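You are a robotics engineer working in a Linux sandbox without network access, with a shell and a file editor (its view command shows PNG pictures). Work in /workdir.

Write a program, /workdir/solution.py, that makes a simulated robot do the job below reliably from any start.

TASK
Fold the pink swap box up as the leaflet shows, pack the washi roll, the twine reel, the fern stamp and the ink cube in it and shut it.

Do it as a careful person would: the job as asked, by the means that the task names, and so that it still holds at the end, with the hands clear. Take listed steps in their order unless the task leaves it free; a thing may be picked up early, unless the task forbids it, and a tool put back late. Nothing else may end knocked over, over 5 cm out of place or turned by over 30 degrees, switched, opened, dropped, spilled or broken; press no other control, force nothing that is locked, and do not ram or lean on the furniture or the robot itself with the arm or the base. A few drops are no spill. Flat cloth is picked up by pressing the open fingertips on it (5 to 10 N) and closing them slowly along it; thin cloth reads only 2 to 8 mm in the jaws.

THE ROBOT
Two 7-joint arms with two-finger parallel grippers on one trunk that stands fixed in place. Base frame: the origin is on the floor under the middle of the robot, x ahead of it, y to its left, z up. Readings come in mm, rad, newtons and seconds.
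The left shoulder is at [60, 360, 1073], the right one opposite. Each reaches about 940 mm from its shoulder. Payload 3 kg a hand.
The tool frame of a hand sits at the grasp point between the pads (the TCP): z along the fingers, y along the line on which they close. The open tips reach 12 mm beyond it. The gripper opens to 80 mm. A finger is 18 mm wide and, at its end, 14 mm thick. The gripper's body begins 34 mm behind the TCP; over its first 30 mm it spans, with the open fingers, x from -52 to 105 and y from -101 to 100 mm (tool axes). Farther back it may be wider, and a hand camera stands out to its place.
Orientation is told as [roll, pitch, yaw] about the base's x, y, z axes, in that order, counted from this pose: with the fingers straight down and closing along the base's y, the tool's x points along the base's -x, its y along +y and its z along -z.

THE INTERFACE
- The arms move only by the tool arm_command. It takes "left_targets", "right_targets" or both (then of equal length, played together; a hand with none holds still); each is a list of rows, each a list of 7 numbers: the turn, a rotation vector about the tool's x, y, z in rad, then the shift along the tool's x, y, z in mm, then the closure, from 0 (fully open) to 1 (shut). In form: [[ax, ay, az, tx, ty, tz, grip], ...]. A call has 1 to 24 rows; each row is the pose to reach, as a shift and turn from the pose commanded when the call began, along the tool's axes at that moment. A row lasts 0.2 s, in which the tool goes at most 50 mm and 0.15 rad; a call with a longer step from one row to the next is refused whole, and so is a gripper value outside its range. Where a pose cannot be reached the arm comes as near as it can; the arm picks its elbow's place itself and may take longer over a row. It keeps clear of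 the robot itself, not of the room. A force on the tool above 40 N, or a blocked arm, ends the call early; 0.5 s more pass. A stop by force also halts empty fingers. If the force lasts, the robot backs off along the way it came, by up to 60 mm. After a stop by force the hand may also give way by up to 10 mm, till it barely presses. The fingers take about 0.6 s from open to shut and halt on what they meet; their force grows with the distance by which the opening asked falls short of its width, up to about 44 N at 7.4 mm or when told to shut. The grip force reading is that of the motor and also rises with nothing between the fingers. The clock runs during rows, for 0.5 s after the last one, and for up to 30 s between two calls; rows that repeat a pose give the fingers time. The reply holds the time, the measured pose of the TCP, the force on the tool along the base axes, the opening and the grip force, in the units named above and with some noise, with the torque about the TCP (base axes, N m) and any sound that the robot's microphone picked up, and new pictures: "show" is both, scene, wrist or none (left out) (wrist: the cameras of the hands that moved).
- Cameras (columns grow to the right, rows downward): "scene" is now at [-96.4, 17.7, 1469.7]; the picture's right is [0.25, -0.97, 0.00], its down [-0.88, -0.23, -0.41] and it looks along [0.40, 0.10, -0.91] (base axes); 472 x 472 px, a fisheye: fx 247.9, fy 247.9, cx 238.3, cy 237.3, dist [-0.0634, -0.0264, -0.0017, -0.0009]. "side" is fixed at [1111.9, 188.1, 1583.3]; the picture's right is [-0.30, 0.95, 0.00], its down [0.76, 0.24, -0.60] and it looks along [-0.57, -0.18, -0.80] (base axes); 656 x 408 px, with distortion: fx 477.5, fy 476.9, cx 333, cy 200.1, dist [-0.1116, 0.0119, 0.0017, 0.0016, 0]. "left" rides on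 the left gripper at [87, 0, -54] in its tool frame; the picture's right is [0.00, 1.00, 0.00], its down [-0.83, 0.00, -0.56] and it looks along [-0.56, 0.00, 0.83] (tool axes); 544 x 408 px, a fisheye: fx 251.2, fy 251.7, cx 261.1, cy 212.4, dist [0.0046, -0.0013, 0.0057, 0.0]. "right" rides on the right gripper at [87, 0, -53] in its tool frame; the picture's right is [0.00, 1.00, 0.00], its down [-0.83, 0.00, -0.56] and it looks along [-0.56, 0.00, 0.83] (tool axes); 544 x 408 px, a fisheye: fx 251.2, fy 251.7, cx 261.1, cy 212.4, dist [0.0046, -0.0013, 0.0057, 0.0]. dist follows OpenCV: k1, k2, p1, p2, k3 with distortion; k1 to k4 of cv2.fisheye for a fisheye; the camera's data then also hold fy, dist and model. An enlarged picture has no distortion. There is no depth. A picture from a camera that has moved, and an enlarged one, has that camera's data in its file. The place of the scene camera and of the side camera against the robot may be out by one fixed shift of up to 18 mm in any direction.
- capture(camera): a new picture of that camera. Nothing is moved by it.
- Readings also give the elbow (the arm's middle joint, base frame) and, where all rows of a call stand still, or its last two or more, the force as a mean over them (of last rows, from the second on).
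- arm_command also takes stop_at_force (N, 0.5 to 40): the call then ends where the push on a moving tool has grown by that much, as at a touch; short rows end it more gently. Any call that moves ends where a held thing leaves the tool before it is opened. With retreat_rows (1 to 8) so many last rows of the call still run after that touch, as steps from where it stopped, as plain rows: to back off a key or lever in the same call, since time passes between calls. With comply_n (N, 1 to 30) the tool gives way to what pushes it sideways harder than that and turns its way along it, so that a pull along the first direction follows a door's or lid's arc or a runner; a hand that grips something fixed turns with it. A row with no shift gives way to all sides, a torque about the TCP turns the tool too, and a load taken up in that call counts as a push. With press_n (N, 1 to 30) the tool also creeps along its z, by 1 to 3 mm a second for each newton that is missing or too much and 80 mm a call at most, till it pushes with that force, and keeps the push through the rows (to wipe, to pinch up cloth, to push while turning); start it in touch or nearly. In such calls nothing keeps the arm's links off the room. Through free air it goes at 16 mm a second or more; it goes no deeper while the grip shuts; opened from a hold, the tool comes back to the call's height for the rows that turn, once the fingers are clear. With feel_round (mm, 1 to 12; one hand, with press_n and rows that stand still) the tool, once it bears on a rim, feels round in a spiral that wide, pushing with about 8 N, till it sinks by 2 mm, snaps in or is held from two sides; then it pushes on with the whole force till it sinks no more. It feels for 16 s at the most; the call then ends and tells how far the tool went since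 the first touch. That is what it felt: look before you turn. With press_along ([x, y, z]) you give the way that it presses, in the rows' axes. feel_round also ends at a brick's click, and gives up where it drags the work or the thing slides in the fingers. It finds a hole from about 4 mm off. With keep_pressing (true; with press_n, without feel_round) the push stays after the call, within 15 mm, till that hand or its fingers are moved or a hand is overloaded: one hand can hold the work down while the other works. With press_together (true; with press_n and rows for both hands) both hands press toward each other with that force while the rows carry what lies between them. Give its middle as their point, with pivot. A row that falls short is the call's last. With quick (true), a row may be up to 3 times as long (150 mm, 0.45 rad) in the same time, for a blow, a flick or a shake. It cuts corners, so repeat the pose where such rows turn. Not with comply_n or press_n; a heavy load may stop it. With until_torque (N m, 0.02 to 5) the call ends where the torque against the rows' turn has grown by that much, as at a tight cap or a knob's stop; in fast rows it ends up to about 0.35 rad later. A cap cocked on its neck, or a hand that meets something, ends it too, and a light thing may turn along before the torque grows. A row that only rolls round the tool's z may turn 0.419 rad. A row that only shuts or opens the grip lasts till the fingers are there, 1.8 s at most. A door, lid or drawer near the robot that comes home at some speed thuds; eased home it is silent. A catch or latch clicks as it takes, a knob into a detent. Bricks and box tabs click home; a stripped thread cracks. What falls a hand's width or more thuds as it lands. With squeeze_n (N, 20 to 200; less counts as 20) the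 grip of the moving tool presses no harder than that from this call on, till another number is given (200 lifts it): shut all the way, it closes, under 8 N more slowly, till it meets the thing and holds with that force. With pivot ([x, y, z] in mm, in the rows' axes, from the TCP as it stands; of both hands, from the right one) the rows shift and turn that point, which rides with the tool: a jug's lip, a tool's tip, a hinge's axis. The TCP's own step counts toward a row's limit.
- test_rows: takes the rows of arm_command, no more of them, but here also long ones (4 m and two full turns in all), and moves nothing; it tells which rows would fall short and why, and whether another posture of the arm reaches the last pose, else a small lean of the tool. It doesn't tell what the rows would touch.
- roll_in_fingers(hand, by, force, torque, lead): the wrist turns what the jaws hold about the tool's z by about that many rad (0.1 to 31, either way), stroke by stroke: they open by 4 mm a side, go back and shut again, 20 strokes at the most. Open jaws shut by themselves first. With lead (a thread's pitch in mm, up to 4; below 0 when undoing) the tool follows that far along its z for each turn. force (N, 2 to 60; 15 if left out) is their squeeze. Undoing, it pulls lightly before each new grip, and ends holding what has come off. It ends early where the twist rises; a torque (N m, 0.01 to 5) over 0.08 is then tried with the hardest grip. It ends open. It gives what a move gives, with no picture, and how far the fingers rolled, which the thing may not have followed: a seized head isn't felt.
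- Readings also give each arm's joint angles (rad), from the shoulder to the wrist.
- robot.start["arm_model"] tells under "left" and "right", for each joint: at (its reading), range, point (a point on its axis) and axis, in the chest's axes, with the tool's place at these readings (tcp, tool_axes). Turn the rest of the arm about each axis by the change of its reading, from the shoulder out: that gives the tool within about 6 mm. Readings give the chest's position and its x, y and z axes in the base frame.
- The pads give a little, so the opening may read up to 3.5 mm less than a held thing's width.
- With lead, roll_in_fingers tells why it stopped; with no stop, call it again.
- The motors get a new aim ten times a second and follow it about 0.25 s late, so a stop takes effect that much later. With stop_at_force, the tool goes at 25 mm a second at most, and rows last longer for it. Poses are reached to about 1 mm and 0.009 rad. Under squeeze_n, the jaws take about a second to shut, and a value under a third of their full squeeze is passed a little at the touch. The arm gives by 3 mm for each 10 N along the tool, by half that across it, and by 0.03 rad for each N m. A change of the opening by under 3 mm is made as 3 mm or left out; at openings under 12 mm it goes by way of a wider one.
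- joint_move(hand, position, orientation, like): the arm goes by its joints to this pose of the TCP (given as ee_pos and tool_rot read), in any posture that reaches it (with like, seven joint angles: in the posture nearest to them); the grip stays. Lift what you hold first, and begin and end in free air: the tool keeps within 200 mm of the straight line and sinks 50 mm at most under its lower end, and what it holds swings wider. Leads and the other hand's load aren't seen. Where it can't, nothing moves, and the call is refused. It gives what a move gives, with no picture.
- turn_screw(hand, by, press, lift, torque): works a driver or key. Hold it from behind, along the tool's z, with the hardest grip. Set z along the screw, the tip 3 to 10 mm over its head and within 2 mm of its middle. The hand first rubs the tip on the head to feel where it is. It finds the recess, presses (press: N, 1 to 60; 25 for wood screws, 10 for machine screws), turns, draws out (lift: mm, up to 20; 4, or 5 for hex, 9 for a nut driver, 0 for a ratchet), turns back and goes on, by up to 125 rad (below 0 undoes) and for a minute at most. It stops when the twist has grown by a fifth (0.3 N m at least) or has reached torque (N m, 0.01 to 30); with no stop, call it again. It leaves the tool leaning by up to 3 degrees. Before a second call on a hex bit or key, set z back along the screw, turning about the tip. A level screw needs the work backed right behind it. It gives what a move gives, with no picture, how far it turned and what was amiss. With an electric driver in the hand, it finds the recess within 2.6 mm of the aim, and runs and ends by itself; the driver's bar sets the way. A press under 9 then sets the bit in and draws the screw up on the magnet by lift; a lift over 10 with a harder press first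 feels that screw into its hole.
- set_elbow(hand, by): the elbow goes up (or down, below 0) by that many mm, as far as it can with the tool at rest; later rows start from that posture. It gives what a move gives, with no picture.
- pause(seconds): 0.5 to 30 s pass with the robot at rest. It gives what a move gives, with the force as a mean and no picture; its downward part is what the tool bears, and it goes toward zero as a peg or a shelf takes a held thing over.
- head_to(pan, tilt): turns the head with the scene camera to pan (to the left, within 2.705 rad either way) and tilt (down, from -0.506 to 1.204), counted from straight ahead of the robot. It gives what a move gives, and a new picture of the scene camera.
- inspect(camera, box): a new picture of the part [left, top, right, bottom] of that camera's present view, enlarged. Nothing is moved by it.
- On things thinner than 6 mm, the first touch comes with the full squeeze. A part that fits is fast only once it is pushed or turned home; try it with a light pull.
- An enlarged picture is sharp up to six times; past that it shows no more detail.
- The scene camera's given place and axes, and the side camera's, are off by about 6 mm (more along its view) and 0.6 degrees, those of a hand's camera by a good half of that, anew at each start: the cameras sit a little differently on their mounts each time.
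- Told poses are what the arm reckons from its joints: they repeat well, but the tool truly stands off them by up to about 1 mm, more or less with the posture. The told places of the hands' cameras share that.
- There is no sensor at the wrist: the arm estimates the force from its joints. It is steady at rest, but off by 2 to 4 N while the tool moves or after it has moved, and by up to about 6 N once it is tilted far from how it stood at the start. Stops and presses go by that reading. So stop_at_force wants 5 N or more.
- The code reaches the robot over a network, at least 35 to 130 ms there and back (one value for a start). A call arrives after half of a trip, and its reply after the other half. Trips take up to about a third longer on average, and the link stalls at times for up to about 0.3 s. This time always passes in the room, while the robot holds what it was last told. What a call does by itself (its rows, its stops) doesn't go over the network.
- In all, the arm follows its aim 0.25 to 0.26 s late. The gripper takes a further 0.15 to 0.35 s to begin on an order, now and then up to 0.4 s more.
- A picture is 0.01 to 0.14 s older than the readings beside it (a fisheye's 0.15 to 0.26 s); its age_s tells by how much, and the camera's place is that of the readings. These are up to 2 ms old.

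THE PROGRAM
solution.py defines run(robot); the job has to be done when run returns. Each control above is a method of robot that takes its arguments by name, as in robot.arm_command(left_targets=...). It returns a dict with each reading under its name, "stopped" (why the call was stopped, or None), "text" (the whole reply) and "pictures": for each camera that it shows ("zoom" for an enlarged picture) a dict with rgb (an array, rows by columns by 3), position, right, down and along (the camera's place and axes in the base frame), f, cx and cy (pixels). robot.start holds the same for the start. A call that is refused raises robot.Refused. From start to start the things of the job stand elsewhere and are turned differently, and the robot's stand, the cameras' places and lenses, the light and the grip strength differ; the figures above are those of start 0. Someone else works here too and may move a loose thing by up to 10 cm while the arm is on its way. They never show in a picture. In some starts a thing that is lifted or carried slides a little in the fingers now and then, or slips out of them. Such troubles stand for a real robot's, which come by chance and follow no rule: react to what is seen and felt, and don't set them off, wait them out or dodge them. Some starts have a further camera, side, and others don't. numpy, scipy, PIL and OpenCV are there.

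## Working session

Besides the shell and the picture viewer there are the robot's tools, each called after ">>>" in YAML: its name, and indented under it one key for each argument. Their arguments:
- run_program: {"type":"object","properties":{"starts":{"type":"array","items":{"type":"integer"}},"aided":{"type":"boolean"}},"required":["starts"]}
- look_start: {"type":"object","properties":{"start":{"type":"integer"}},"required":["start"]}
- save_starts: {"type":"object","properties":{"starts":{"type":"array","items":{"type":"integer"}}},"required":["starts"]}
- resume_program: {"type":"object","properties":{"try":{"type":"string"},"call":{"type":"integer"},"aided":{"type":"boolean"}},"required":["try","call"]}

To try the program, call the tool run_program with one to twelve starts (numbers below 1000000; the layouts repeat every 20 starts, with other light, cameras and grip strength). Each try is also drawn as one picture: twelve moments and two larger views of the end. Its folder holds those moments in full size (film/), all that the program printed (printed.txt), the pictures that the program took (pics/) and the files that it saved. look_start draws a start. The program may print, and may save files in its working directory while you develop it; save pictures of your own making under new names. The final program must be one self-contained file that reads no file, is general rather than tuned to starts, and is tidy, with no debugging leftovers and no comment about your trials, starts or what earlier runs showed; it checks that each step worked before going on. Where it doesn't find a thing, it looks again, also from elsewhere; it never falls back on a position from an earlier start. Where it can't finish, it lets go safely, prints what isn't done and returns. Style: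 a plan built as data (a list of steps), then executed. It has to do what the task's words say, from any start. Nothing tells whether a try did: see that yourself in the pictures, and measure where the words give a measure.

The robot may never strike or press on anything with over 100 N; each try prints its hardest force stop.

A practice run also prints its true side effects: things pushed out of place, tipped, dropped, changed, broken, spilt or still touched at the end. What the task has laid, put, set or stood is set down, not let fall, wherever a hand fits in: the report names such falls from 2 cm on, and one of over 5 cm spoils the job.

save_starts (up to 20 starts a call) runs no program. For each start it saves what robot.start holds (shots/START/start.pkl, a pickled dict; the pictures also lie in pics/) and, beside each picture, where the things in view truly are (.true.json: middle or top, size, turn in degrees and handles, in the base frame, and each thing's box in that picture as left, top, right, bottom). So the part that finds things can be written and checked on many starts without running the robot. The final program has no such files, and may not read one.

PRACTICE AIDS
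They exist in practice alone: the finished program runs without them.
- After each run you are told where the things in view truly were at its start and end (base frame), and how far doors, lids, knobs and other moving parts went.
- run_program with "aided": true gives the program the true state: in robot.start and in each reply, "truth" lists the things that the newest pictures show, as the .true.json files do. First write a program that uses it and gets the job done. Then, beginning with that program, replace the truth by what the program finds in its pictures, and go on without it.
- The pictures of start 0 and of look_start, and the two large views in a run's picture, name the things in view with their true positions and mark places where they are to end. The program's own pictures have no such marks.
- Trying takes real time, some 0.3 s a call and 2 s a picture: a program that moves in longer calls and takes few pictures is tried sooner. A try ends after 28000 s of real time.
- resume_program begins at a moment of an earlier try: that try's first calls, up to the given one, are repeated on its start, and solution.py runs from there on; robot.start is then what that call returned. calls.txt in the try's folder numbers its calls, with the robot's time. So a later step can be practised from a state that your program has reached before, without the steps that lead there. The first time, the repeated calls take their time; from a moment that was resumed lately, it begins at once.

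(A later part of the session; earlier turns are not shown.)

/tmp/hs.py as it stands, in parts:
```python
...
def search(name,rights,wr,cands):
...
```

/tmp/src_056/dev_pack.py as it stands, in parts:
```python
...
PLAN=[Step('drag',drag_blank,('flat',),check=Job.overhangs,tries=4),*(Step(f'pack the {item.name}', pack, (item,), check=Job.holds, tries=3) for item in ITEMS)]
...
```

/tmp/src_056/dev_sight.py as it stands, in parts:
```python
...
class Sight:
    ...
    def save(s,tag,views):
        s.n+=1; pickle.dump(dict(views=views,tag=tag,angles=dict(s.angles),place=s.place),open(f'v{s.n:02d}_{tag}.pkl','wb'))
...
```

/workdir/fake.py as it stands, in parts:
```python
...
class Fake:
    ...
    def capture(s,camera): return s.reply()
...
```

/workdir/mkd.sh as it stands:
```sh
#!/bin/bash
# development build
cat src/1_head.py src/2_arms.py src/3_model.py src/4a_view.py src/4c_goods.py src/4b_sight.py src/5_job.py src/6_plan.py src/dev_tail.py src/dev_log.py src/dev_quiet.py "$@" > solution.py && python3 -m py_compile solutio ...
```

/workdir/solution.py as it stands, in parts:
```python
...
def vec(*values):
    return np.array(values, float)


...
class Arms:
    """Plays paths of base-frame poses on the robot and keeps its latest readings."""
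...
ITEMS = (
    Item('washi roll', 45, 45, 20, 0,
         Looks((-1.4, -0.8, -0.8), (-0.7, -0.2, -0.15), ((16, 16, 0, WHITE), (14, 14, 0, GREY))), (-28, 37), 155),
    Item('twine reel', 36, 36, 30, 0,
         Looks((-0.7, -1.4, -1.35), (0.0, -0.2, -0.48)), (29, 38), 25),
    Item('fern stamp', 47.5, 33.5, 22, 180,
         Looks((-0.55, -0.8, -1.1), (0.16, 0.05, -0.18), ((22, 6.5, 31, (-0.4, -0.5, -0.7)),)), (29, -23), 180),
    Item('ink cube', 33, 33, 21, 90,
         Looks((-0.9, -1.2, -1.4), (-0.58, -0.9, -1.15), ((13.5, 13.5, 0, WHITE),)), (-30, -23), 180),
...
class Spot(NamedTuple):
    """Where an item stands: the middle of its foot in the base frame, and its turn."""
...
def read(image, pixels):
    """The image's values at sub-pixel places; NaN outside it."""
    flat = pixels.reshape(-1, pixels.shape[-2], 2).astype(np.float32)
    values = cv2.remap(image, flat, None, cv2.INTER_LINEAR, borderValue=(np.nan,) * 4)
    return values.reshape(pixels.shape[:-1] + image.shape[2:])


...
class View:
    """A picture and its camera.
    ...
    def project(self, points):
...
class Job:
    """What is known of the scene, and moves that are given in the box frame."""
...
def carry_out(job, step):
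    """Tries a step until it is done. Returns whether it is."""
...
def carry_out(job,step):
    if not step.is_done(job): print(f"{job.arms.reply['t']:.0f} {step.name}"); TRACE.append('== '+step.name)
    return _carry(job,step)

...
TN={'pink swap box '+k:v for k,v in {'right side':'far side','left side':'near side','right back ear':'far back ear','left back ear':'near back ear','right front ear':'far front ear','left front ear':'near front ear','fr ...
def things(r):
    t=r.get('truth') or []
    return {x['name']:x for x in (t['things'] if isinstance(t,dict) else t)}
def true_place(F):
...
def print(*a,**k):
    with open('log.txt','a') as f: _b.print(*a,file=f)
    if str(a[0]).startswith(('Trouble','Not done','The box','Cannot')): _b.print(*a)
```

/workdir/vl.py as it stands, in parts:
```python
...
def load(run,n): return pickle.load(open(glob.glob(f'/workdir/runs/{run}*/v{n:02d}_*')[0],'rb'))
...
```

```bash
cd /workdir/runs; for s in 166 134 125 127; do echo "#### $s"; grep -A24 "== bring the lid over" 060_start$s/trace.txt | head -25| tail -17 | cut -c1-230; done
```

```text
#### 166
1104.2 guide_wings_in:1447 l [ 58.9 302.    7.2] F[-2.8 -0.1  2.2] w80.0 
1105.5 guide_wings_in:1448 l [ 58.7 268.8   6.6] F[-1.5  1.5  1.3] w80.0 
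1114.2 guide_wings_in:1451 l [ 59.    3.  147.8] F[-1.5  1.9  1.8] w80.0 
1117.4 guide_wings_in:1452 l [ 55.5 -14.7 140.3] F[ 0.4 -0.7  3.1] w80.0 
1118.4 guide_wings_in:1453 r [  0.5 -70.6  53.6] F[ 1.1 -1.3 -3.6] w56.4 
1119.3 guide_wings_in:1454 r [  -0.2 -119.1   70.3] F[ 2.1  0.3 -3.2] w56.4 
1121.5 guide_wings_in:1455 r [-110.  -110.5  109.7] F[ 0.6 -1.6 -2. ] w0.0 
1123.8 guide_wings_in:1456 r [-127.8   -5.5  114. ] F[-1.8 -0.  -2.4] w0.0 
1124.6 guide_wings_in:1458 r [-106.4   -4.4  113.1] F[-1.5  0.3 -2. ] w0.0 
1126.6 guide_wings_in:1460 l [ 50.5 -14.2 142.4] F[ 0.6 -0.3 -0.6] w68.0 r [-93.5  -4.5 113.5] F[-1.5  0.5 -1.7] w0.0 
1128.9 guide_wings_in:1460 l [ 42.7 -14.7 145.8] F[-0.8  0.2 -0.6] w52.2 r [-77.9  -4.5 113.6] F[-0.6 -0.5 -2.2] w0.0 
1130.7 guide_wings_in:1462 l [ 43.4 -25.4 136.4] F[-0.1  0.9  4.4] w52.0 r [-77.7 -11.8 104.1] F[-1.3  1.3  0.5] w0.0 
1132.5 guide_wings_in:1462 l [ 44.7 -36.2 128. ] F[-0.2  0.1 11.7] w51.8 r [-80.1 -17.4  95.1] F[-6.5  1.4  2.4] w0.0 
1134.7 guide_wings_in:1462 l [ 43.  -48.2 105.1] F[ 2.3 -2.6  3.4] w52.2 r [-79.  -25.2  77.6] F[-4.9  0.2  6.1] w0.0 
1137.6 guide_wings_in:1466 l [ 52.5 -48.  101.1] F[-1.3 -1.1  3.1] w71.2 r [-106.2  -24.4   75.9] F[ 0.2 -1.9 -3.2] w0.0 
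1139.1 guide_wings_in:1467 r [-121.1 -129.5  149.4] F[ 0.6  0.2 -1.2] w0.0 
1140.3 guide_wings_in:1468 l [ 51.9 -47.4 150.1] F[-0.7 -0.7 -1. ] w71.6 
#### 134
963.6 guide_wings_in:1447 l [ 58.7 302.4   7.9] F[ 0.4 -0.9 -3.2] w80.0 
965.0 guide_wings_in:1448 l [ 58.8 268.5   7.3] F[ 0.3  0.  -2.5] w80.0 
973.5 guide_wings_in:1451 l [ 58.3   3.2 148.3] F[-0.3 -0.6 -3. ] w80.0 
976.6 guide_wings_in:1452 l [ 55.5 -14.4 140.8] F[-1.4  0.1  2.4] w80.0 
977.6 guide_wings_in:1453 r [ -0.6 -70.1  54.2] F[ 0.2  1.2 -0.7] w55.7 
978.6 guide_wings_in:1454 r [  -0.6 -119.7   70.1] F[0.8 1.3 0.9] w55.7 
980.8 guide_wings_in:1455 r [-109.3 -109.8  110.4] F[1.1 1.3 0. ] w0.0 
982.5 guide_wings_in:1456 r [-128.1   -4.1  113.5] F[0.8 0.6 2.2] w0.0 
983.2 guide_wings_in:1458 r [-105.2   -4.6  114.3] F[-0.3  1.   0.3] w0.0 
985.2 guide_wings_in:1460 l [ 50.1 -15.3 143.7] F[ 3.6  0.7 -0.6] w68.5 r [-93.4  -5.2 113.7] F[-1.   1.   0.7] w0.0 
987.5 guide_wings_in:1460 l [ 44.6 -14.7 146.8] F[ 5.3 -0.2 -0.3] w53.1 r [-78.3  -4.  114. ] F[-4.   1.7 -1.8] w0.0 
989.3 guide_wings_in:1462 l [ 44.6 -25.3 136.7] F[5.  0.5 0.9] w52.8 r [-78.1 -12.1 104. ] F[-2.9  1.6 -1.5] w0.0 
991.0 guide_wings_in:1462 l [ 44.4 -34.6 124.8] F[ 6.6  0.7 -0.7] w52.8 r [-78.2 -18.   93.2] F[-3.2  1.6  0.1] w0.0 
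993.2 guide_wings_in:1462 l [ 44.5 -47.  105.4] F[3.7 0.8 2.2] w52.8 r [-78.4 -25.6  76.6] F[-2.6  0.6 -0.3] w0.0 
995.3 guide_wings_in:1466 l [ 51.7 -47.5 100.8] F[-0.7 -0.5 -2. ] w71.7 r [-104.9  -25.5   76.5] F[0.2 0.1 0.3] w0.0 
996.7 guide_wings_in:1467 r [-120.8 -129.8  149.1] F[ 1.   1.6 -1. ] w0.0 
997.8 guide_wings_in:1468 l [ 51.3 -48.  150.3] F[-0.   0.3 -1.3] w71.7 
#### 125
1130.2 guide_wings_in:1447 l [ 59.1 301.5   6.8] F[1.3 1.4 1.4] w78.9 
1131.6 guide_wings_in:1448 l [ 59.1 267.6   7.8] F[0.1 0.1 0.2] w78.9 
1140.1 guide_wings_in:1451 l [ 58.9   2.7 147.8] F[-1.5  0.8  1.6] w78.9 
1143.2 guide_wings_in:1452 l [ 55.6 -15.3 140.5] F[-1.   0.5  0.6] w78.9 
1144.2 guide_wings_in:1453 r [ -0.7 -70.2  54.2] F[ 1.8  1.3 -1.6] w56.0 
1145.2 guide_wings_in:1454 r [  -0.1 -119.2   70.9] F[ 1.9  2.  -0.9] w56.0 
1147.3 guide_wings_in:1455 r [-109.3 -109.8  110.8] F[ 2.3  1.1 -1.2] w0.0 
1149.0 guide_wings_in:1456 r [-127.6   -4.3  115.7] F[ 1.7  0.8 -1.7] w0.0 
1149.8 guide_wings_in:1458 r [-105.1   -4.1  113.6] F[ 2.3  0.9 -1.6] w0.0 
1151.8 guide_wings_in:1460 l [ 51.5 -15.2 142.9] F[ 1.3  0.6 -0.2] w67.9 r [-93.2  -4.5 112.9] F[ 0.5  1.6 -2.7] w0.0 
1154.1 guide_wings_in:1460 l [ 44.9 -15.1 146.5] F[5.  0.  0.7] w52.7 r [-78.6  -3.5 112.7] F[-3.   1.5 -0.4] w0.0 
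1155.9 guide_wings_in:1462 l [ 45.2 -25.8 136. ] F[4.2 0.  1. ] w52.2 r [-78.2 -11.2 103. ] F[-2.2  1.7 -1.6] w0.0 
1157.6 guide_wings_in:1462 l [ 44.8 -35.6 124.5] F[2.7 1.2 2.1] w52.2 r [-78.3 -17.5  92.4] F[-2.1  1.7 -2.7] w0.0 
1159.8 guide_wings_in:1462 l [ 44.9 -48.  105.5] F[4.3 0.4 1.8] w52.2 r [-78.5 -24.7  75. ] F[-0.9  1.9 -2.4] w0.0 
1161.9 guide_wings_in:1466 l [ 51.8 -48.6 100.2] F[-1.3  1.4  1.5] w71.8 r [-104.6  -24.4   75.3] F[ 3.3  1.2 -0.7] w0.0 
1163.5 guide_wings_in:1467 r [-120.  -130.1  148.2] F[ 1.3 -0.2 -1. ] w0.0 
1164.6 guide_wings_in:1468 l [ 51.7 -48.6 150.2] F[-0.8 -0.6 -0.8] w71.6 
#### 127
1003.6 guide_wings_in:1447 l [ 59.1 302.5   7.1] F[-1.  -1.1 -0.2] w79.0 
1005.0 guide_wings_in:1448 l [ 58.6 268.4   7.5] F[-0.  -0.1 -0.7] w79.0 
1013.5 guide_wings_in:1451 l [ 58.7   2.3 147.7] F[ 0.4  0.1 -0.9] w79.0 
1016.7 guide_wings_in:1452 l [ 55.1 -15.1 140.3] F[ 0.5 -0.3  1.7] w79.0 
1017.6 guide_wings_in:1453 r [  0.  -70.2  55.5] F[-1.1 -1.5 -2.6] w55.5 
1018.6 guide_wings_in:1454 r [   0.2 -119.7   69.7] F[-0.9  0.  -0.4] w55.5 
1020.7 guide_wings_in:1455 r [-109.7 -109.2  110. ] F[-1.2  0.2 -0.7] w0.0 
1023.0 guide_wings_in:1456 r [-127.5   -5.   113.3] F[-2.5  0.3  0.1] w0.0 
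1023.8 guide_wings_in:1458 r [-104.9   -4.   114.1] F[-2.5 -1.7 -0.9] w0.0 
1025.8 guide_wings_in:1460 l [ 50.8 -15.  143. ] F[ 3.1 -1.   1.9] w68.2 r [-93.2  -4.6 113. ] F[-6.4 -1.9 -1.5] w0.0 
1028.1 guide_wings_in:1460 l [ 44.9 -15.  146.2] F[ 7.6 -1.7  1.2] w52.2 r [-78.6  -4.3 113.5] F[-9.6 -0.3 -0.8] w0.0 
1029.9 guide_wings_in:1462 l [ 44.6 -25.3 135.9] F[5.2 0.1 2.9] w52.0 r [-78.2 -11.6 103.6] F[-5.6  0.2 -1.3] w0.0 
1031.7 guide_wings_in:1462 l [ 44.8 -35.1 124.7] F[5.  0.8 2.2] w52.0 r [-77.9 -17.9  93. ] F[-4.9 -0.6 -1.1] w0.0 
1033.8 guide_wings_in:1462 l [ 44.3 -47.6 105.1] F[ 5.9 -1.4  2.1] w52.0 r [-78.4 -24.9  75.6] F[-7.2 -0.6  0.2] w0.0 
1036.8 guide_wings_in:1466 l [ 51.6 -48.   99.8] F[-0.5 -0.3  2.2] w71.5 r [-104.8  -24.5   76.2] F[-1.2 -1.8 -0.5] w0.0 
1038.2 guide_wings_in:1467 r [-121.1 -129.1  149.4] F[-2.5 -0.4 -1.2] w0.0 
1039.3 guide_wings_in:1468 l [ 51.1 -48.7 149.7] F[ 0.8 -2.  -1.7] w71.5 
```

```bash
cd /workdir/runs; for s in 166 134 125 127; do echo "#### $s"; grep -A8 "== bring the lid over" 060_start$s/trace.txt | head -9| cut -c1-230; done; ls 060_start166 060_start166/film; grep -n "" 060_start166/calls.txt | awk -F'[ \t]+' '{print}' | grep -E " 1(09|10|11|12|13)[0-9]\." | cut -c1-150
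```

```text
#### 166
== bring the lid over, wings inside
1094.0 guide_wings_in:1445 l [ 59.5 302.7 149.7] F[-1.7 -0.   1.5] w80.0 
1095.2 guide_wings_in:1445 l [ 59.  301.8  59.5] F[-1.7  0.8  0.7] w80.0 
1097.0 guide_wings_in:1446 r [  0.4 -69.5 149.9] F[ 0.2 -2.4 -2.8] w56.4 
1098.0 guide_wings_in:1446 r [  0.2 -69.5 104.7] F[ 0.8 -1.9 -1.9] w56.4 
1099.4 guide_wings_in:1446 r [  0.3 -70.4  56.9] F[ 1.3 -0.2 -0.8] w56.4 
1101.2 guide_wings_in:1446 r [  0.8 -70.7  50.6] F[ 1.5 -1.2 -0.6] w56.4 stopped in row 6 (right hand): the force on the tool changed by as muc
1103.2 guide_wings_in:1446 r [  1.  -69.8  50.2] F[-0.8 -2.1 14.9] w56.4 
1104.2 guide_wings_in:1447 l [ 58.9 302.    7.2] F[-2.8 -0.1  2.2] w80.0 
#### 134
== bring the lid over, wings inside
953.4 guide_wings_in:1445 l [ 59.3 301.9 150.2] F[ 0.6 -1.6 -2.1] w80.0 
954.5 guide_wings_in:1445 l [ 58.6 302.1  59.6] F[-0.8 -0.3 -0.9] w80.0 
956.3 guide_wings_in:1446 r [  1.1 -70.3 149.4] F[ 1.9  1.5 -0.1] w55.7 
957.5 guide_wings_in:1446 r [  0.4 -70.3 105. ] F[ 0.8  0.7 -0.8] w55.7 
958.9 guide_wings_in:1446 r [ -0.2 -70.2  55.5] F[0.6 0.5 1. ] w55.7 
960.7 guide_wings_in:1446 r [  0.  -70.1  50.4] F[1.1 1.1 1.2] w55.7 stopped in row 6 (right hand): the force on the tool changed by as muc
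962.7 guide_wings_in:1446 r [  0.3 -69.8  50.2] F[-1.8  1.3 15.3] w55.7 
963.6 guide_wings_in:1447 l [ 58.7 302.4   7.9] F[ 0.4 -0.9 -3.2] w80.0 
#### 125
== bring the lid over, wings inside
1120.2 guide_wings_in:1445 l [ 59.5 301.6 149.8] F[-0.4  1.7  0.2] w78.9 
1121.3 guide_wings_in:1445 l [ 59.1 301.7  59.7] F[-0.5  0.4  0.2] w78.9 
1123.1 guide_wings_in:1446 r [ -0.1 -70.5 150.3] F[ 2.1  1.  -1.8] w56.0 
1124.0 guide_wings_in:1446 r [ -0.1 -70.4 105. ] F[ 1.8  1.9 -2. ] w56.0 
1125.5 guide_wings_in:1446 r [ -0.  -69.7  56.7] F[ 2.   1.8 -0.8] w56.0 
1127.3 guide_wings_in:1446 r [ -0.  -70.2  50.7] F[1.8 1.8 0.4] w56.0 stopped in row 6 (right hand): the force on the tool changed by as muc
1129.3 guide_wings_in:1446 r [  0.1 -69.8  50.4] F[ 0.7  0.6 14.7] w56.2 
1130.2 guide_wings_in:1447 l [ 59.1 301.5   6.8] F[1.3 1.4 1.4] w78.9 
#### 127
== bring the lid over, wings inside
993.3 guide_wings_in:1445 l [ 58.9 302.8 150.5] F[-0.9 -2.4 -1.1] w79.0 
994.5 guide_wings_in:1445 l [ 58.5 302.4  60.3] F[ 0.2 -0.1 -0.1] w79.0 
996.2 guide_wings_in:1446 r [  0.5 -69.5 149.6] F[-1.3 -1.5 -0.3] w55.5 
997.2 guide_wings_in:1446 r [  0.  -70.2 104.6] F[ 0.2 -2.5  1.4] w55.5 
998.6 guide_wings_in:1446 r [  0.4 -69.6  56.8] F[-2.  -2.4  0.8] w55.5 
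1000.4 guide_wings_in:1446 r [  0.5 -69.6  50.4] F[-0.7 -1.9  1.7] w55.5 stopped in row 6 (right hand): the force on the tool changed by as muc
1002.4 guide_wings_in:1446 r [  0.5 -69.3  50. ] F[-2.1 -2.7 15.2] w55.5 
1003.6 guide_wings_in:1447 l [ 59.1 302.5   7.1] F[-1.  -1.1 -0.2] w79.0 
060_start166:
calls.txt
film
film.png
log.txt
pics
printed.txt
solution.py
trace.txt
v01_calib.pkl
v02_goods.pkl
v03_box.pkl
v04_box.pkl
v05_box.pkl
v06_box.pkl
v07_box.pkl
v08_box.pkl
v09_box.pkl
v10_box.pkl
v11_box.pkl
v12_box.pkl
v13_box.pkl
v14_box.pkl
v15_box.pkl
v16_box.pkl
v17_box.pkl
v18_box.pkl
v19_box.pkl
v20_box.pkl
v21_box.pkl
v22_box.pkl
v23_box.pkl
v24_box.pkl
v25_box.pkl
v26_box.pkl
v27_goods.pkl
v28_goods.pkl
v29_box.pkl
v30_goods.pkl
v31_goods.pkl
v32_box.pkl
v33_goods.pkl
v34_goods.pkl
v35_box.pkl
v36_goods.pkl
v37_goods.pkl
v38_box.pkl
v39_box.pkl
v40_box.pkl
v41_box.pkl
v42_box.pkl
v43_box.pkl

060_start166/film:
00_0s.png
01_35s.png
02_91s.png
03_130s.png
04_192s.png
05_274s.png
06_428s.png
07_586s.png
08_726s.png
09_855s.png
10_1056s.png
11_1224s.png
642:642 1090.5 s arm_command
643:643 1091.5 s arm_command
644:644 1091.5 s capture
645:645 1091.6 s capture
646:646 1091.7 s inspect
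647:647 1094.0 s arm_command
648:648 1095.2 s arm_command
649:649 1097.0 s arm_command
650:650 1098.0 s arm_command
651:651 1098.0 s inspect
652:652 1099.4 s arm_command
653:653 1101.2 s arm_command
654:654 1103.2 s arm_command
655:655 1104.2 s arm_command
656:656 1105.5 s arm_command
657:657 1111.0 s arm_command
658:658 1114.2 s arm_command
659:659 1117.4 s arm_command
660:660 1118.4 s arm_command
661:661 1119.3 s arm_command
662:662 1121.5 s arm_command
663:663 1123.8 s arm_command
664:664 1124.6 s arm_command
665:665 1126.6 s arm_command
666:666 1128.9 s arm_command
667:667 1130.7 s arm_command
668:668 1132.5 s arm_command
669:669 1134.7 s arm_command
670:670 1137.6 s arm_command
671:671 1139.1 s arm_command
```

```bash
cd /workdir; cat src/dev_pack.py; cat > mkr.py <<'EOF'
#!/usr/bin/env python3
"""mkr.py RUN vNN 'step words' [watch function names] -> dev build that resumes at a step with the state of that look"""
import sys,glob,pickle,subprocess,re,numpy as np
run,v,step=sys.argv[1:4]; watch=sys.argv[4:]
d=pickle.load(open(glob.glob(f'runs/{run}/{v}_*.pkl')[0],'rb'))
log=open(f'runs/{run}/log.txt').read()
e=re.search(r'edge (\S+) (\S+)',log); t=re.search(r'tray_end (\S+)',log)
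spots={}
for f in sorted(glob.glob(f'runs/{run}/v*.pkl')):
    if f.split('/')[-1][:3]>v: break
    for k,x in pickle.load(open(f,'rb'))['truth'].items():
        if k in('washi roll','twine reel','fern stamp','ink cube'): spots[k]=([*x['centre'][:2],763.5],x['yaw'])
open('/tmp/dev_resume.py','w').write(f'''
WATCH={watch!r}
_m2=Arms.move
def m2(self,paths,*a,**k):
    import traceback
    fr=[f for f in traceback.extract_stack()[:-1] if f.name not in('go','move','fly','jaws','bear','rise','press')][-1]
    try: return _m2(self,paths,*a,**k)
    finally:
        if fr.name in WATCH:
            cam=CAM[0]
            F=things(self.robot.capture(camera=cam)); 
            T={{TN[k]:v['now'] for k,v in F.items() if k in TN}}; tp=true_place(F) if 'pink swap box' in F else None
            TRACE[-1]=TRACE[-1].replace(' m2:',' '+fr.name+':')+'\\n        '+str(None if tp is None else tp-CUR[0].sight.place)+' '+' '.join(f'{{k.replace(" ","_")}}={{v:.0f}}' for k,v in T.items() if k in SHOW)
            open('trace.txt','w').write('\\n'.join(TRACE))
Arms.move=m2
CAM=['scene']; SHOW=('back wall','lid','tuck','far wing','near wing','far side','near side','front wall')
def run(robot):
    job=Job(robot); s=job.sight
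    s.table={float(d['table'])}; s.place=vec(*{[float(x) for x in d['place']]}); s.angles={ {k:float(x) for k,x in d['angles'].items()} }
    s.mounts={{k:vec(*v) for k,v in { {k:[float(y) for y in x] for k,x in d['mounts'].items()} }.items()}}
    s.edge_point=vec({e.group(1)},150); s.edge_yaw={e.group(2)}; s.tray_end={t.group(1)}
    s.spots={{k:Spot(vec(*p),y) for k,(p,y) in {spots!r}.items()}}
    s.window=[0,0,400,400]
    view=View(robot.capture(camera='scene')['pictures']['scene'],'scene',np.zeros(6))
    place=vec(*{[float(x) for x in pickle.load(open(glob.glob(f'runs/{run}/v01_*.pkl')[0],'rb'))['p0']]})
    corners = view.project(np.array([(place[0] + x, y, 750) for x in (-290, 170) for y in (min(place[1], 60) - 200, max(place[1], 200) + 340)]))
    s.window = [int(v) for corner in (corners.min(axis=0), corners.max(axis=0)) for v in np.clip(corner, 0, view.rgb.shape[1::-1])]
    job.arms.clicks=2; job.seated=True
    k=[i for i,st in enumerate(PLAN) if {step!r} in st.name][0]
    for st in PLAN[k:k+STEPS]:
        if not carry_out(job,st): print('Not done',st.name); return
    print('The box part is done')
STEPS=30
''')
subprocess.run(['./mkd.sh','/tmp/dev_resume.py'],check=True)
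EOF
chmod +x mkr.py; ./mkr.py 060_start166 v40 "bring the lid over" guide_wings_in; sed -i 's/^STEPS=30/STEPS=1/; s/^CAM=\[.scene.\]/object.__setattr__(PLAN[-2],"tries",1); CAM=["scene"]/' solution.py; tail -25 solution.py | cut -c1-200; ls runs/060_start166/pics | tail -5
```

```text
STATIONS['flat']=Station(520,110,(122,125),182)
PLAN=[Step('drag',drag_blank,('flat',),check=Job.overhangs,tries=4),*(Step(f'pack the {item.name}', pack, (item,), check=Job.holds, tries=3) for item in ITEMS)]
_look=Job.look
def look(self,loose):
    if not self.packed and 'item' not in ''.join(TRACE[-12:]): _look(self,loose)
Job.look=look
        if fr.name in WATCH:
            cam=CAM[0]
            F=things(self.robot.capture(camera=cam)); 
            T={TN[k]:v['now'] for k,v in F.items() if k in TN}; tp=true_place(F) if 'pink swap box' in F else None
            TRACE[-1]=TRACE[-1].replace(' m2:',' '+fr.name+':')+'\n        '+str(None if tp is None else tp-CUR[0].sight.place)+' '+' '.join(f'{k.replace(" ","_")}={v:.0f}' for k,v in T.items() if k i
            open('trace.txt','w').write('\n'.join(TRACE))
Arms.move=m2
object.__setattr__(PLAN[-2],"tries",1); CAM=["scene"]; SHOW=('back wall','lid','tuck','far wing','near wing','far side','near side','front wall')
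def run(robot):
    job=Job(robot); s=job.sight
    s.table=760.2000822074842; s.place=vec(*[482.40945925914855, 149.47413164474844, -0.2386740649472932]); s.angles={'front wall': 86.04998823887348, 'wall top': 82.54900050388595, 'inner wall': 91.0
    s.mounts={k:vec(*v) for k,v in {'left': [1.2930007395544756, -0.2657783834854198, -2.1493402909712884, 0.303478947795597, -0.10796292019470548, -0.2578029443157682], 'right': [0.22931798311862073,
    s.edge_point=vec(352.1,150); s.edge_yaw=-0.25; s.tray_end=-22
    s.spots={k:Spot(vec(*p),y) for k,(p,y) in {'washi roll': ([454.0, 186.0, 763.5], 45.0), 'twine reel': ([511.0, 186.0, 763.5], -86.0), 'fern stamp': ([512.0, 126.0, 763.5], 0.0), 'ink cube': ([452.
    s.window=[0,0,400,400]
    view=View(robot.capture(camera='scene')['pictures']['scene'],'scene',np.zeros(6))
    place=vec(*[555.0, 245.0, 0.0])
    corners = view.project(np.array([(place[0] + x, y, 750) for x in (-290, 170) for y in (min(place[1], 60) - 200, max(place[1], 200) + 340)]))
    s.window = [int(v) for corner in (corners.min(axis=0), corners.max(axis=0)) for v in np.clip(corner, 0, view.rgb.shape[1::-1])]
    job.arms.clicks=2; job.seated=True
    k=[i for i,st in enumerate(PLAN) if 'bring the lid over' in st.name][0]
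    for st in PLAN[k:k+STEPS]:
        if not carry_out(job,st): print('Not done',st.name); return
    print('The box part is done')
STEPS=1
775_left.png
776_right.json
776_right.png
777_zoom.json
777_zoom.png
```

>>> resume_program:
  try: "060_start166"
  call: 646
  aided: true

```text
start 166: the program ran to its end; ended at 1146 s after 54 calls; force stops 1, the hardest at 40 N; side effects: none; picture: runs/061_start166/film.png
truly, at the start (base frame, mm): pink swap box middle [524.0, 226.0, 761.0], turned -1.0 degrees; washi roll middle [458.0, -81.0, 774.0], turned -20.0 degrees; pink swap box inside top [524.0, 227.0, 763.0], turned -1.0 degrees; twine reel middle [533.0, -108.0, 779.0], turned -20.0 degrees; fern stamp middle [431.0, -156.0, 775.0], turned -16.0 degrees; ink cube middle [506.0, -183.0, 774.0], turned -25.0 degrees; box leaflet middle [715.0, 350.0, 883.0], turned -90.0 degrees; pink swap box back wall middle [526.0, 326.0, 761.0], turned to -0.0 degrees (shut 90.0, open 0.0); pink swap box right back ear middle [621.0, 324.0, 761.0], turned to 0.0 degrees (shut 90.0, open 0.0); pink swap box right side middle [620.0, 224.0, 761.0], turned to 0.0 degrees (shut 90.0, open 0.0); pink swap box left back ear middle [430.0, 327.0, 761.0], turned to 0.0 degrees (shut 90.0, open 0.0); pink swap box left side middle [428.0, 227.0, 761.0], turned to 0.0 degrees (shut 90.0, open 0.0); pink swap box lid middle [527.0, 422.0, 761.0], turned to 0.0 degrees (shut 90.0, open 0.0); pink swap box front wall middle [523.0, 125.0, 761.0], turned to -0.0 degrees (shut 90.0, open 0.0); pink swap box right lid wing middle [613.0, 423.0, 761.0], turned to 0.0 degrees (shut 90.0, open 0.0); pink swap box right front ear middle [618.0, 121.0, 761.0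], turned to -0.0 degrees (shut 90.0, open 0.0)
truly, at the end (base frame, mm): pink swap box middle [506.0, 97.0, 761.0], turned -20.0 degrees; washi roll middle [489.0, 142.0, 773.0], turned 24.0 degrees; pink swap box inside top [506.0, 99.0, 763.0], turned -20.0 degrees; twine reel middle [545.0, 125.0, 778.0], turned -106.0 degrees; fern stamp middle [523.0, 63.0, 774.0], turned -21.0 degrees; ink cube middle [466.0, 89.0, 773.0], turned -111.0 degrees; pink swap box wall top middle [479.0, 26.0, 805.0], turned to 84.8 degrees (shut 90.0, open 0.0); pink swap box front wall middle [478.0, 23.0, 783.0], turned to 89.3 degrees (shut 90.0, open 0.0); pink swap box right front ear middle [523.0, 10.0, 783.0], turned to 89.5 degrees (shut 90.0, open 0.0); pink swap box inner wall middle [480.0, 30.0, 784.0], turned to 94.2 degrees (shut 90.0, open 0.0); pink swap box left lid wing middle [469.0, 234.0, 871.0], turned to 43.8 degrees (shut 90.0, open 0.0); pink swap box left front ear middle [435.0, 43.0, 784.0], turned to 89.9 degrees (shut 90.0, open 0.0); pink swap box lid flap middle [549.0, 215.0, 939.0], turned to 96.2 degrees (shut 90.0, open 0.0); cream goods tray middle [482.0, -132.0, 766.0], turned -20.0 degrees; pink swap box lid middle [549.0, 215.0, 866.0], turned to 28.3 degrees (shut 90.0, open 0.0); pink swap box right side middle [575.0, 71.0, 783.0], turned to 88.9 degrees (shut 90.0, open 0.0)
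truly, parts that move: pink swap box back wall turns from 90 (shut) to 0 (open) degrees: -0 at the start, -1 to 81.4 on the way, 81.4 at the end; pink swap box right back ear turns from 90 (shut) to 0 (open) degrees: 0 at the start, -14.2 to 152.2 on the way, 88.8 at the end; pink swap box right side turns from 90 (shut) to 0 (open) degrees: 0 at the start, 0 to 141.2 on the way, 88.9 at the end; pink swap box left back ear turns from 90 (shut) to 0 (open) degrees: 0 at the start, -14.3 to 150.5 on the way, 88.8 at the end; pink swap box left side turns from 90 (shut) to 0 (open) degrees: 0 at the start, 0 to 141.2 on the way, 88.6 at the end; pink swap box lid turns from 90 (shut) to 0 (open) degrees: 0 at the start, -0.4 to 56.5 on the way, 28.3 at the end; pink swap box front wall turns from 90 (shut) to 0 (open) degrees: -0 at the start, -0 to 91 on the way, 89.3 at the end; pink swap box right lid wing turns from 90 (shut) to 0 (open) degrees: 0 at the start, 0 to 100.2 on the way, 41.2 at the end
Not done bring the lid over, wings inside
```

```bash
cd /workdir/runs/061_start166; cut -c1-200 trace.txt | sed -n 1,75p; ls pics | head -40
```

```text
== bring the lid over, wings inside
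1093.4 guide_wings_in:1720 l [ 59.8 302.7 149.4] F[-1.4 -0.   1. ] w80.0 
        [-0.6 -0.5 -0.3] tuck=90 far_wing=53 front_wall=89 lid=7
1094.7 guide_wings_in:1720 l [ 59.4 301.6  59.7] F[-0.1  0.2  1. ] w80.0 
        [-0.6 -0.5 -0.3] tuck=90 far_wing=53 lid=7 front_wall=89 near_wing=56
1096.5 guide_wings_in:1720 r [  1.  -69.8 149.4] F[-1.1 -2.8 -1.8] w56.4 
        [-0.6 -0.7  0. ] tuck=90 far_wing=53 lid=7 front_wall=89 far_side=89 near_side=89
1097.6 guide_wings_in:1720 r [  0.4 -69.9 104.9] F[ 1.1 -1.5 -1.6] w56.4 
        [-0.6 -0.7  0. ] tuck=90 front_wall=89 far_wing=53 lid=7 far_side=89 near_side=89
1099.1 guide_wings_in:1720 r [  0.7 -70.3  56.2] F[ 0.9 -2.3 -2.1] w56.4 
        [-0.6 -0.7  0. ] front_wall=89 tuck=90 far_side=89 near_side=89 far_wing=53 lid=7
1100.9 guide_wings_in:1720 r [  0.7 -70.3  50.7] F[ 1.2 -3.1 -1.2] w56.4 stopped in row 6 (right hand): the force on the tool changed by as muc
        [-0.6 -0.7  0. ] front_wall=89 tuck=90 far_side=89 near_side=89 far_wing=53 lid=7
1103.0 guide_wings_in:1720 r [  0.3 -69.4  50.2] F[-3.2 -3.7 13.8] w56.4 
        [-0.4 -0.7  0.2] front_wall=90 tuck=90 far_side=89 near_side=89 far_wing=53 lid=7
1104.1 guide_wings_in:1720 l [ 59.  301.6   7.2] F[-3.   0.9  1.5] w80.0 
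        [-0.4 -0.7  0.2] front_wall=91 tuck=90 far_side=89 near_side=89 far_wing=53 lid=7
1105.5 guide_wings_in:1720 l [ 58.6 268.2   7.8] F[-1.9  1.3  0.6] w80.0 
        [-0.4 -0.7  0.2] front_wall=91 tuck=106 far_wing=53 lid=9 far_side=89 near_side=89
1114.2 guide_wings_in:1720 l [ 58.    2.4 148.3] F[-1.   2.2  1.2] w80.0 
        [-0.4 -0.7  0.2] front_wall=91 far_wing=53 tuck=96 lid=37 far_side=89 near_side=89
1117.4 guide_wings_in:1720 l [ 55.7 -14.9 141.3] F[ 0.8 -0.5  2.2] w80.0 
        [-0.4 -0.7  0.2] front_wall=91 tuck=96 far_wing=53 lid=40 far_side=89 near_side=89
1118.5 guide_wings_in:1720 r [  0.8 -69.7  53.8] F[ 1.  -2.9 -3.4] w56.4 
        [-0.4 -0.7  0.2] front_wall=89 tuck=96 far_wing=53 lid=40 far_side=89 near_side=89
1119.5 guide_wings_in:1720 r [  -0.7 -120.    70. ] F[ 1.1 -0.2 -1.9] w56.4 
        [-0.3 -0.6  0.1] tuck=96 far_wing=53 front_wall=89 lid=40 far_side=89 near_wing=56
1121.6 guide_wings_in:1720 r [-109.7 -110.9  110.8] F[ 1.  -2.1 -2.1] w0.0 
        [-0.4 -0.8  0.2] tuck=96 far_wing=53 lid=40 far_side=89 near_wing=56 near_side=89
1123.3 guide_wings_in:1720 r [-129.3   -4.8  114.8] F[ 0.3 -1.  -3.3] w0.0 
        [-0.4 -0.8  0.2] tuck=96 far_wing=53 near_wing=56 lid=40 near_side=89 far_side=89
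1124.1 guide_wings_in:1720 r [-104.8   -4.6  113.9] F[-1.3  0.3 -2.2] w0.0 
        [-0.4 -0.8  0.2] near_wing=56 tuck=96 far_wing=53 lid=41 near_side=89 far_side=89
1126.2 guide_wings_in:1720 l [ 50.8 -15.  142.4] F[-0.1  0.1 -0.5] w68.0 r [-92.5  -5.  113.1] F[-1.6 -1.  -2.7] w0.0 
        [ 3.6 -7.5 -4.8] near_wing=57 tuck=96 far_wing=54 lid=41 near_side=89 far_side=89
1129.2 guide_wings_in:1720 l [ 42.9 -14.9 146.1] F[-0.7 -0.4 -0.5] w51.4 r [-77.   -5.4 113.7] F[-1.3 -0.2 -2.9] w0.0 
        [ 16.5 -20.1 -11.9] near_wing=62 tuck=96 lid=40 far_wing=53 near_side=89 far_side=89
1131.0 guide_wings_in:1720 l [ 42.8 -25.8 136.7] F[1.  1.6 4.3] w51.2 r [-76.9 -11.7 104.5] F[-1.2  1.4  0.9] w0.0 
        [ 18.5 -21.1 -12.7] near_wing=58 tuck=96 lid=46 far_wing=53 near_side=89 far_side=89
1132.9 guide_wings_in:1720 l [ 44.3 -35.9 129.1] F[ 0.2  0.7 13. ] w50.8 r [-79.5 -17.3  95.1] F[-7.5  1.1  4. ] w0.0 
        [ 21.5 -25.5 -12.7] near_wing=48 tuck=96 lid=49 far_wing=48 near_side=88 far_side=89
1135.2 guide_wings_in:1720 l [ 51.5 -37.2 120.6] F[-1.5 -2.3  5.4] w72.0 r [-104.3  -18.2   93.2] F[-0.2 -1.  -1.3] w0.0 
        [ 25.5 -26.8 -10.8] lid=56 tuck=96 near_wing=35 far_wing=35 near_side=89 far_side=89
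1136.6 guide_wings_in:1720 r [-119.4 -130.6  150. ] F[-0.1  1.5 -2.3] w0.0 
        [ 25.7 -26.7 -10.8] lid=56 tuck=96 far_wing=35 near_wing=34 far_side=89 front_wall=89
1137.9 guide_wings_in:1720 l [ 52.2 -35.5 150. ] F[-0.2 -1.3 -1.5] w72.2 
        [ 23.4 -52.4 -20.7] tuck=96 lid=42 far_wing=41 near_wing=44 far_side=89 back_wall=81
1140.9 m2:1720 l [ -0.  238.8 161.4] F[-0.2 -0.1 -0.1] w80.0 
1143.0 m2:1720 r [   1.  -179.9  159.8] F[-1.1 -0.1 -2. ] w80.0 
704_zoom.json
704_zoom.png
705_scene.json
705_scene.png
707_scene.json
707_scene.png
709_scene.json
709_scene.png
711_scene.json
711_scene.png
713_scene.json
713_scene.png
715_scene.json
715_scene.png
717_scene.json
717_scene.png
719_scene.json
719_scene.png
721_scene.json
721_scene.png
723_scene.json
723_scene.png
726_scene.json
726_scene.png
728_scene.json
728_scene.png
730_scene.json
730_scene.png
732_scene.json
732_scene.png
734_scene.json
734_scene.png
736_scene.json
736_scene.png
738_scene.json
738_scene.png
740_scene.json
740_scene.png
742_scene.json
742_scene.png
```

```bash
cd /workdir; grep -n -i "wing" steps*.py | cut -c1-200 | head -50; ls runs | tr '\n' ' '
```

```text
steps3.py:1:WING=112
steps3.py:38:def right_wing(b):
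steps3.py:40:    rocked(b,c,u,Rs,33.5); crease(b,'left',c,u,Rs,((30,40,50,60),),WING,0.5); b.up('left',50)
steps3.py:46:def left_wing(b):
steps3.py:51:    crease(b,h,c,u,Rs,((0,10),(20,30,40,50,60)),WING,0.5)
steps6.py:16:def wings_in(b,X):
002_start0 003_start0 004_start0 005_start0 006_start0 007_start0 008_start0 009_start0 010_start0 011_start0 012_start0 013_start0 014_start0 015_start0 016_start0 017_start0 018_start0 019_start0 020_start0 021_start0 022_start0 023_start0 024_start0 025_start0 026_start0 027_start0 028_start0 029_start0 030_start0 031_start0 032_start0 033_start0 034_start0 035_start0 036_start0 037_start0 038_start0 039_start0 040_start0 041_start0 042_start0 043_start0 044_start0 045_start0 046_start0 047_start0 048_start0 049_start0 050_start0 051_start0 052_start0 053_start0 054_start103 054_start104 054_start105 054_start107 054_start111 054_start115 055_start124 056_start123 056_start126 056_start135 056_start144 057_start113 057_start126 057_start135 057_start144 058_start121 058_start130 058_start133 058_start146 059_start122 059_start134 059_start150 059_start166 060_start125 060_start127 060_start134 060_start166 061_start166 
```

```bash
cd /workdir/runs; grep -h -o -E "(right|left) lid wing turns[^;]*" */printed.txt 2>/dev/null | head; grep -l -i "wing" */printed.txt | head -40 | tr '\n' ' '; cd 061_start166/pics; python3 -c "
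from PIL import Image
ims=[Image.open(f'{n}_scene.png').crop((130,130,350,330)).resize((440,400),Image.LANCZOS) for n in (732,734,736,738,740,742)]
s=Image.new('RGB',(1320,800))
for i,m in enumerate(ims): s.paste(m,(i%3*440,i//3*400))
s.save('/tmp/a.png')"
```

```text
015_start0/printed.txt 033_start0/printed.txt 034_start0/printed.txt 035_start0/printed.txt 036_start0/printed.txt 037_start0/printed.txt 038_start0/printed.txt 039_start0/printed.txt 040_start0/printed.txt 041_start0/printed.txt 042_start0/printed.txt 043_start0/printed.txt 044_start0/printed.txt 045_start0/printed.txt 047_start0/printed.txt 049_start0/printed.txt 050_start0/printed.txt 051_start0/printed.txt 052_start0/printed.txt 053_start0/printed.txt 056_start126/printed.txt 056_start135/printed.txt 056_start144/printed.txt 057_start113/printed.txt 057_start126/printed.txt 058_start130/printed.txt 059_start134/printed.txt 059_start166/printed.txt 060_start166/printed.txt 061_start166/printed.txt 
```

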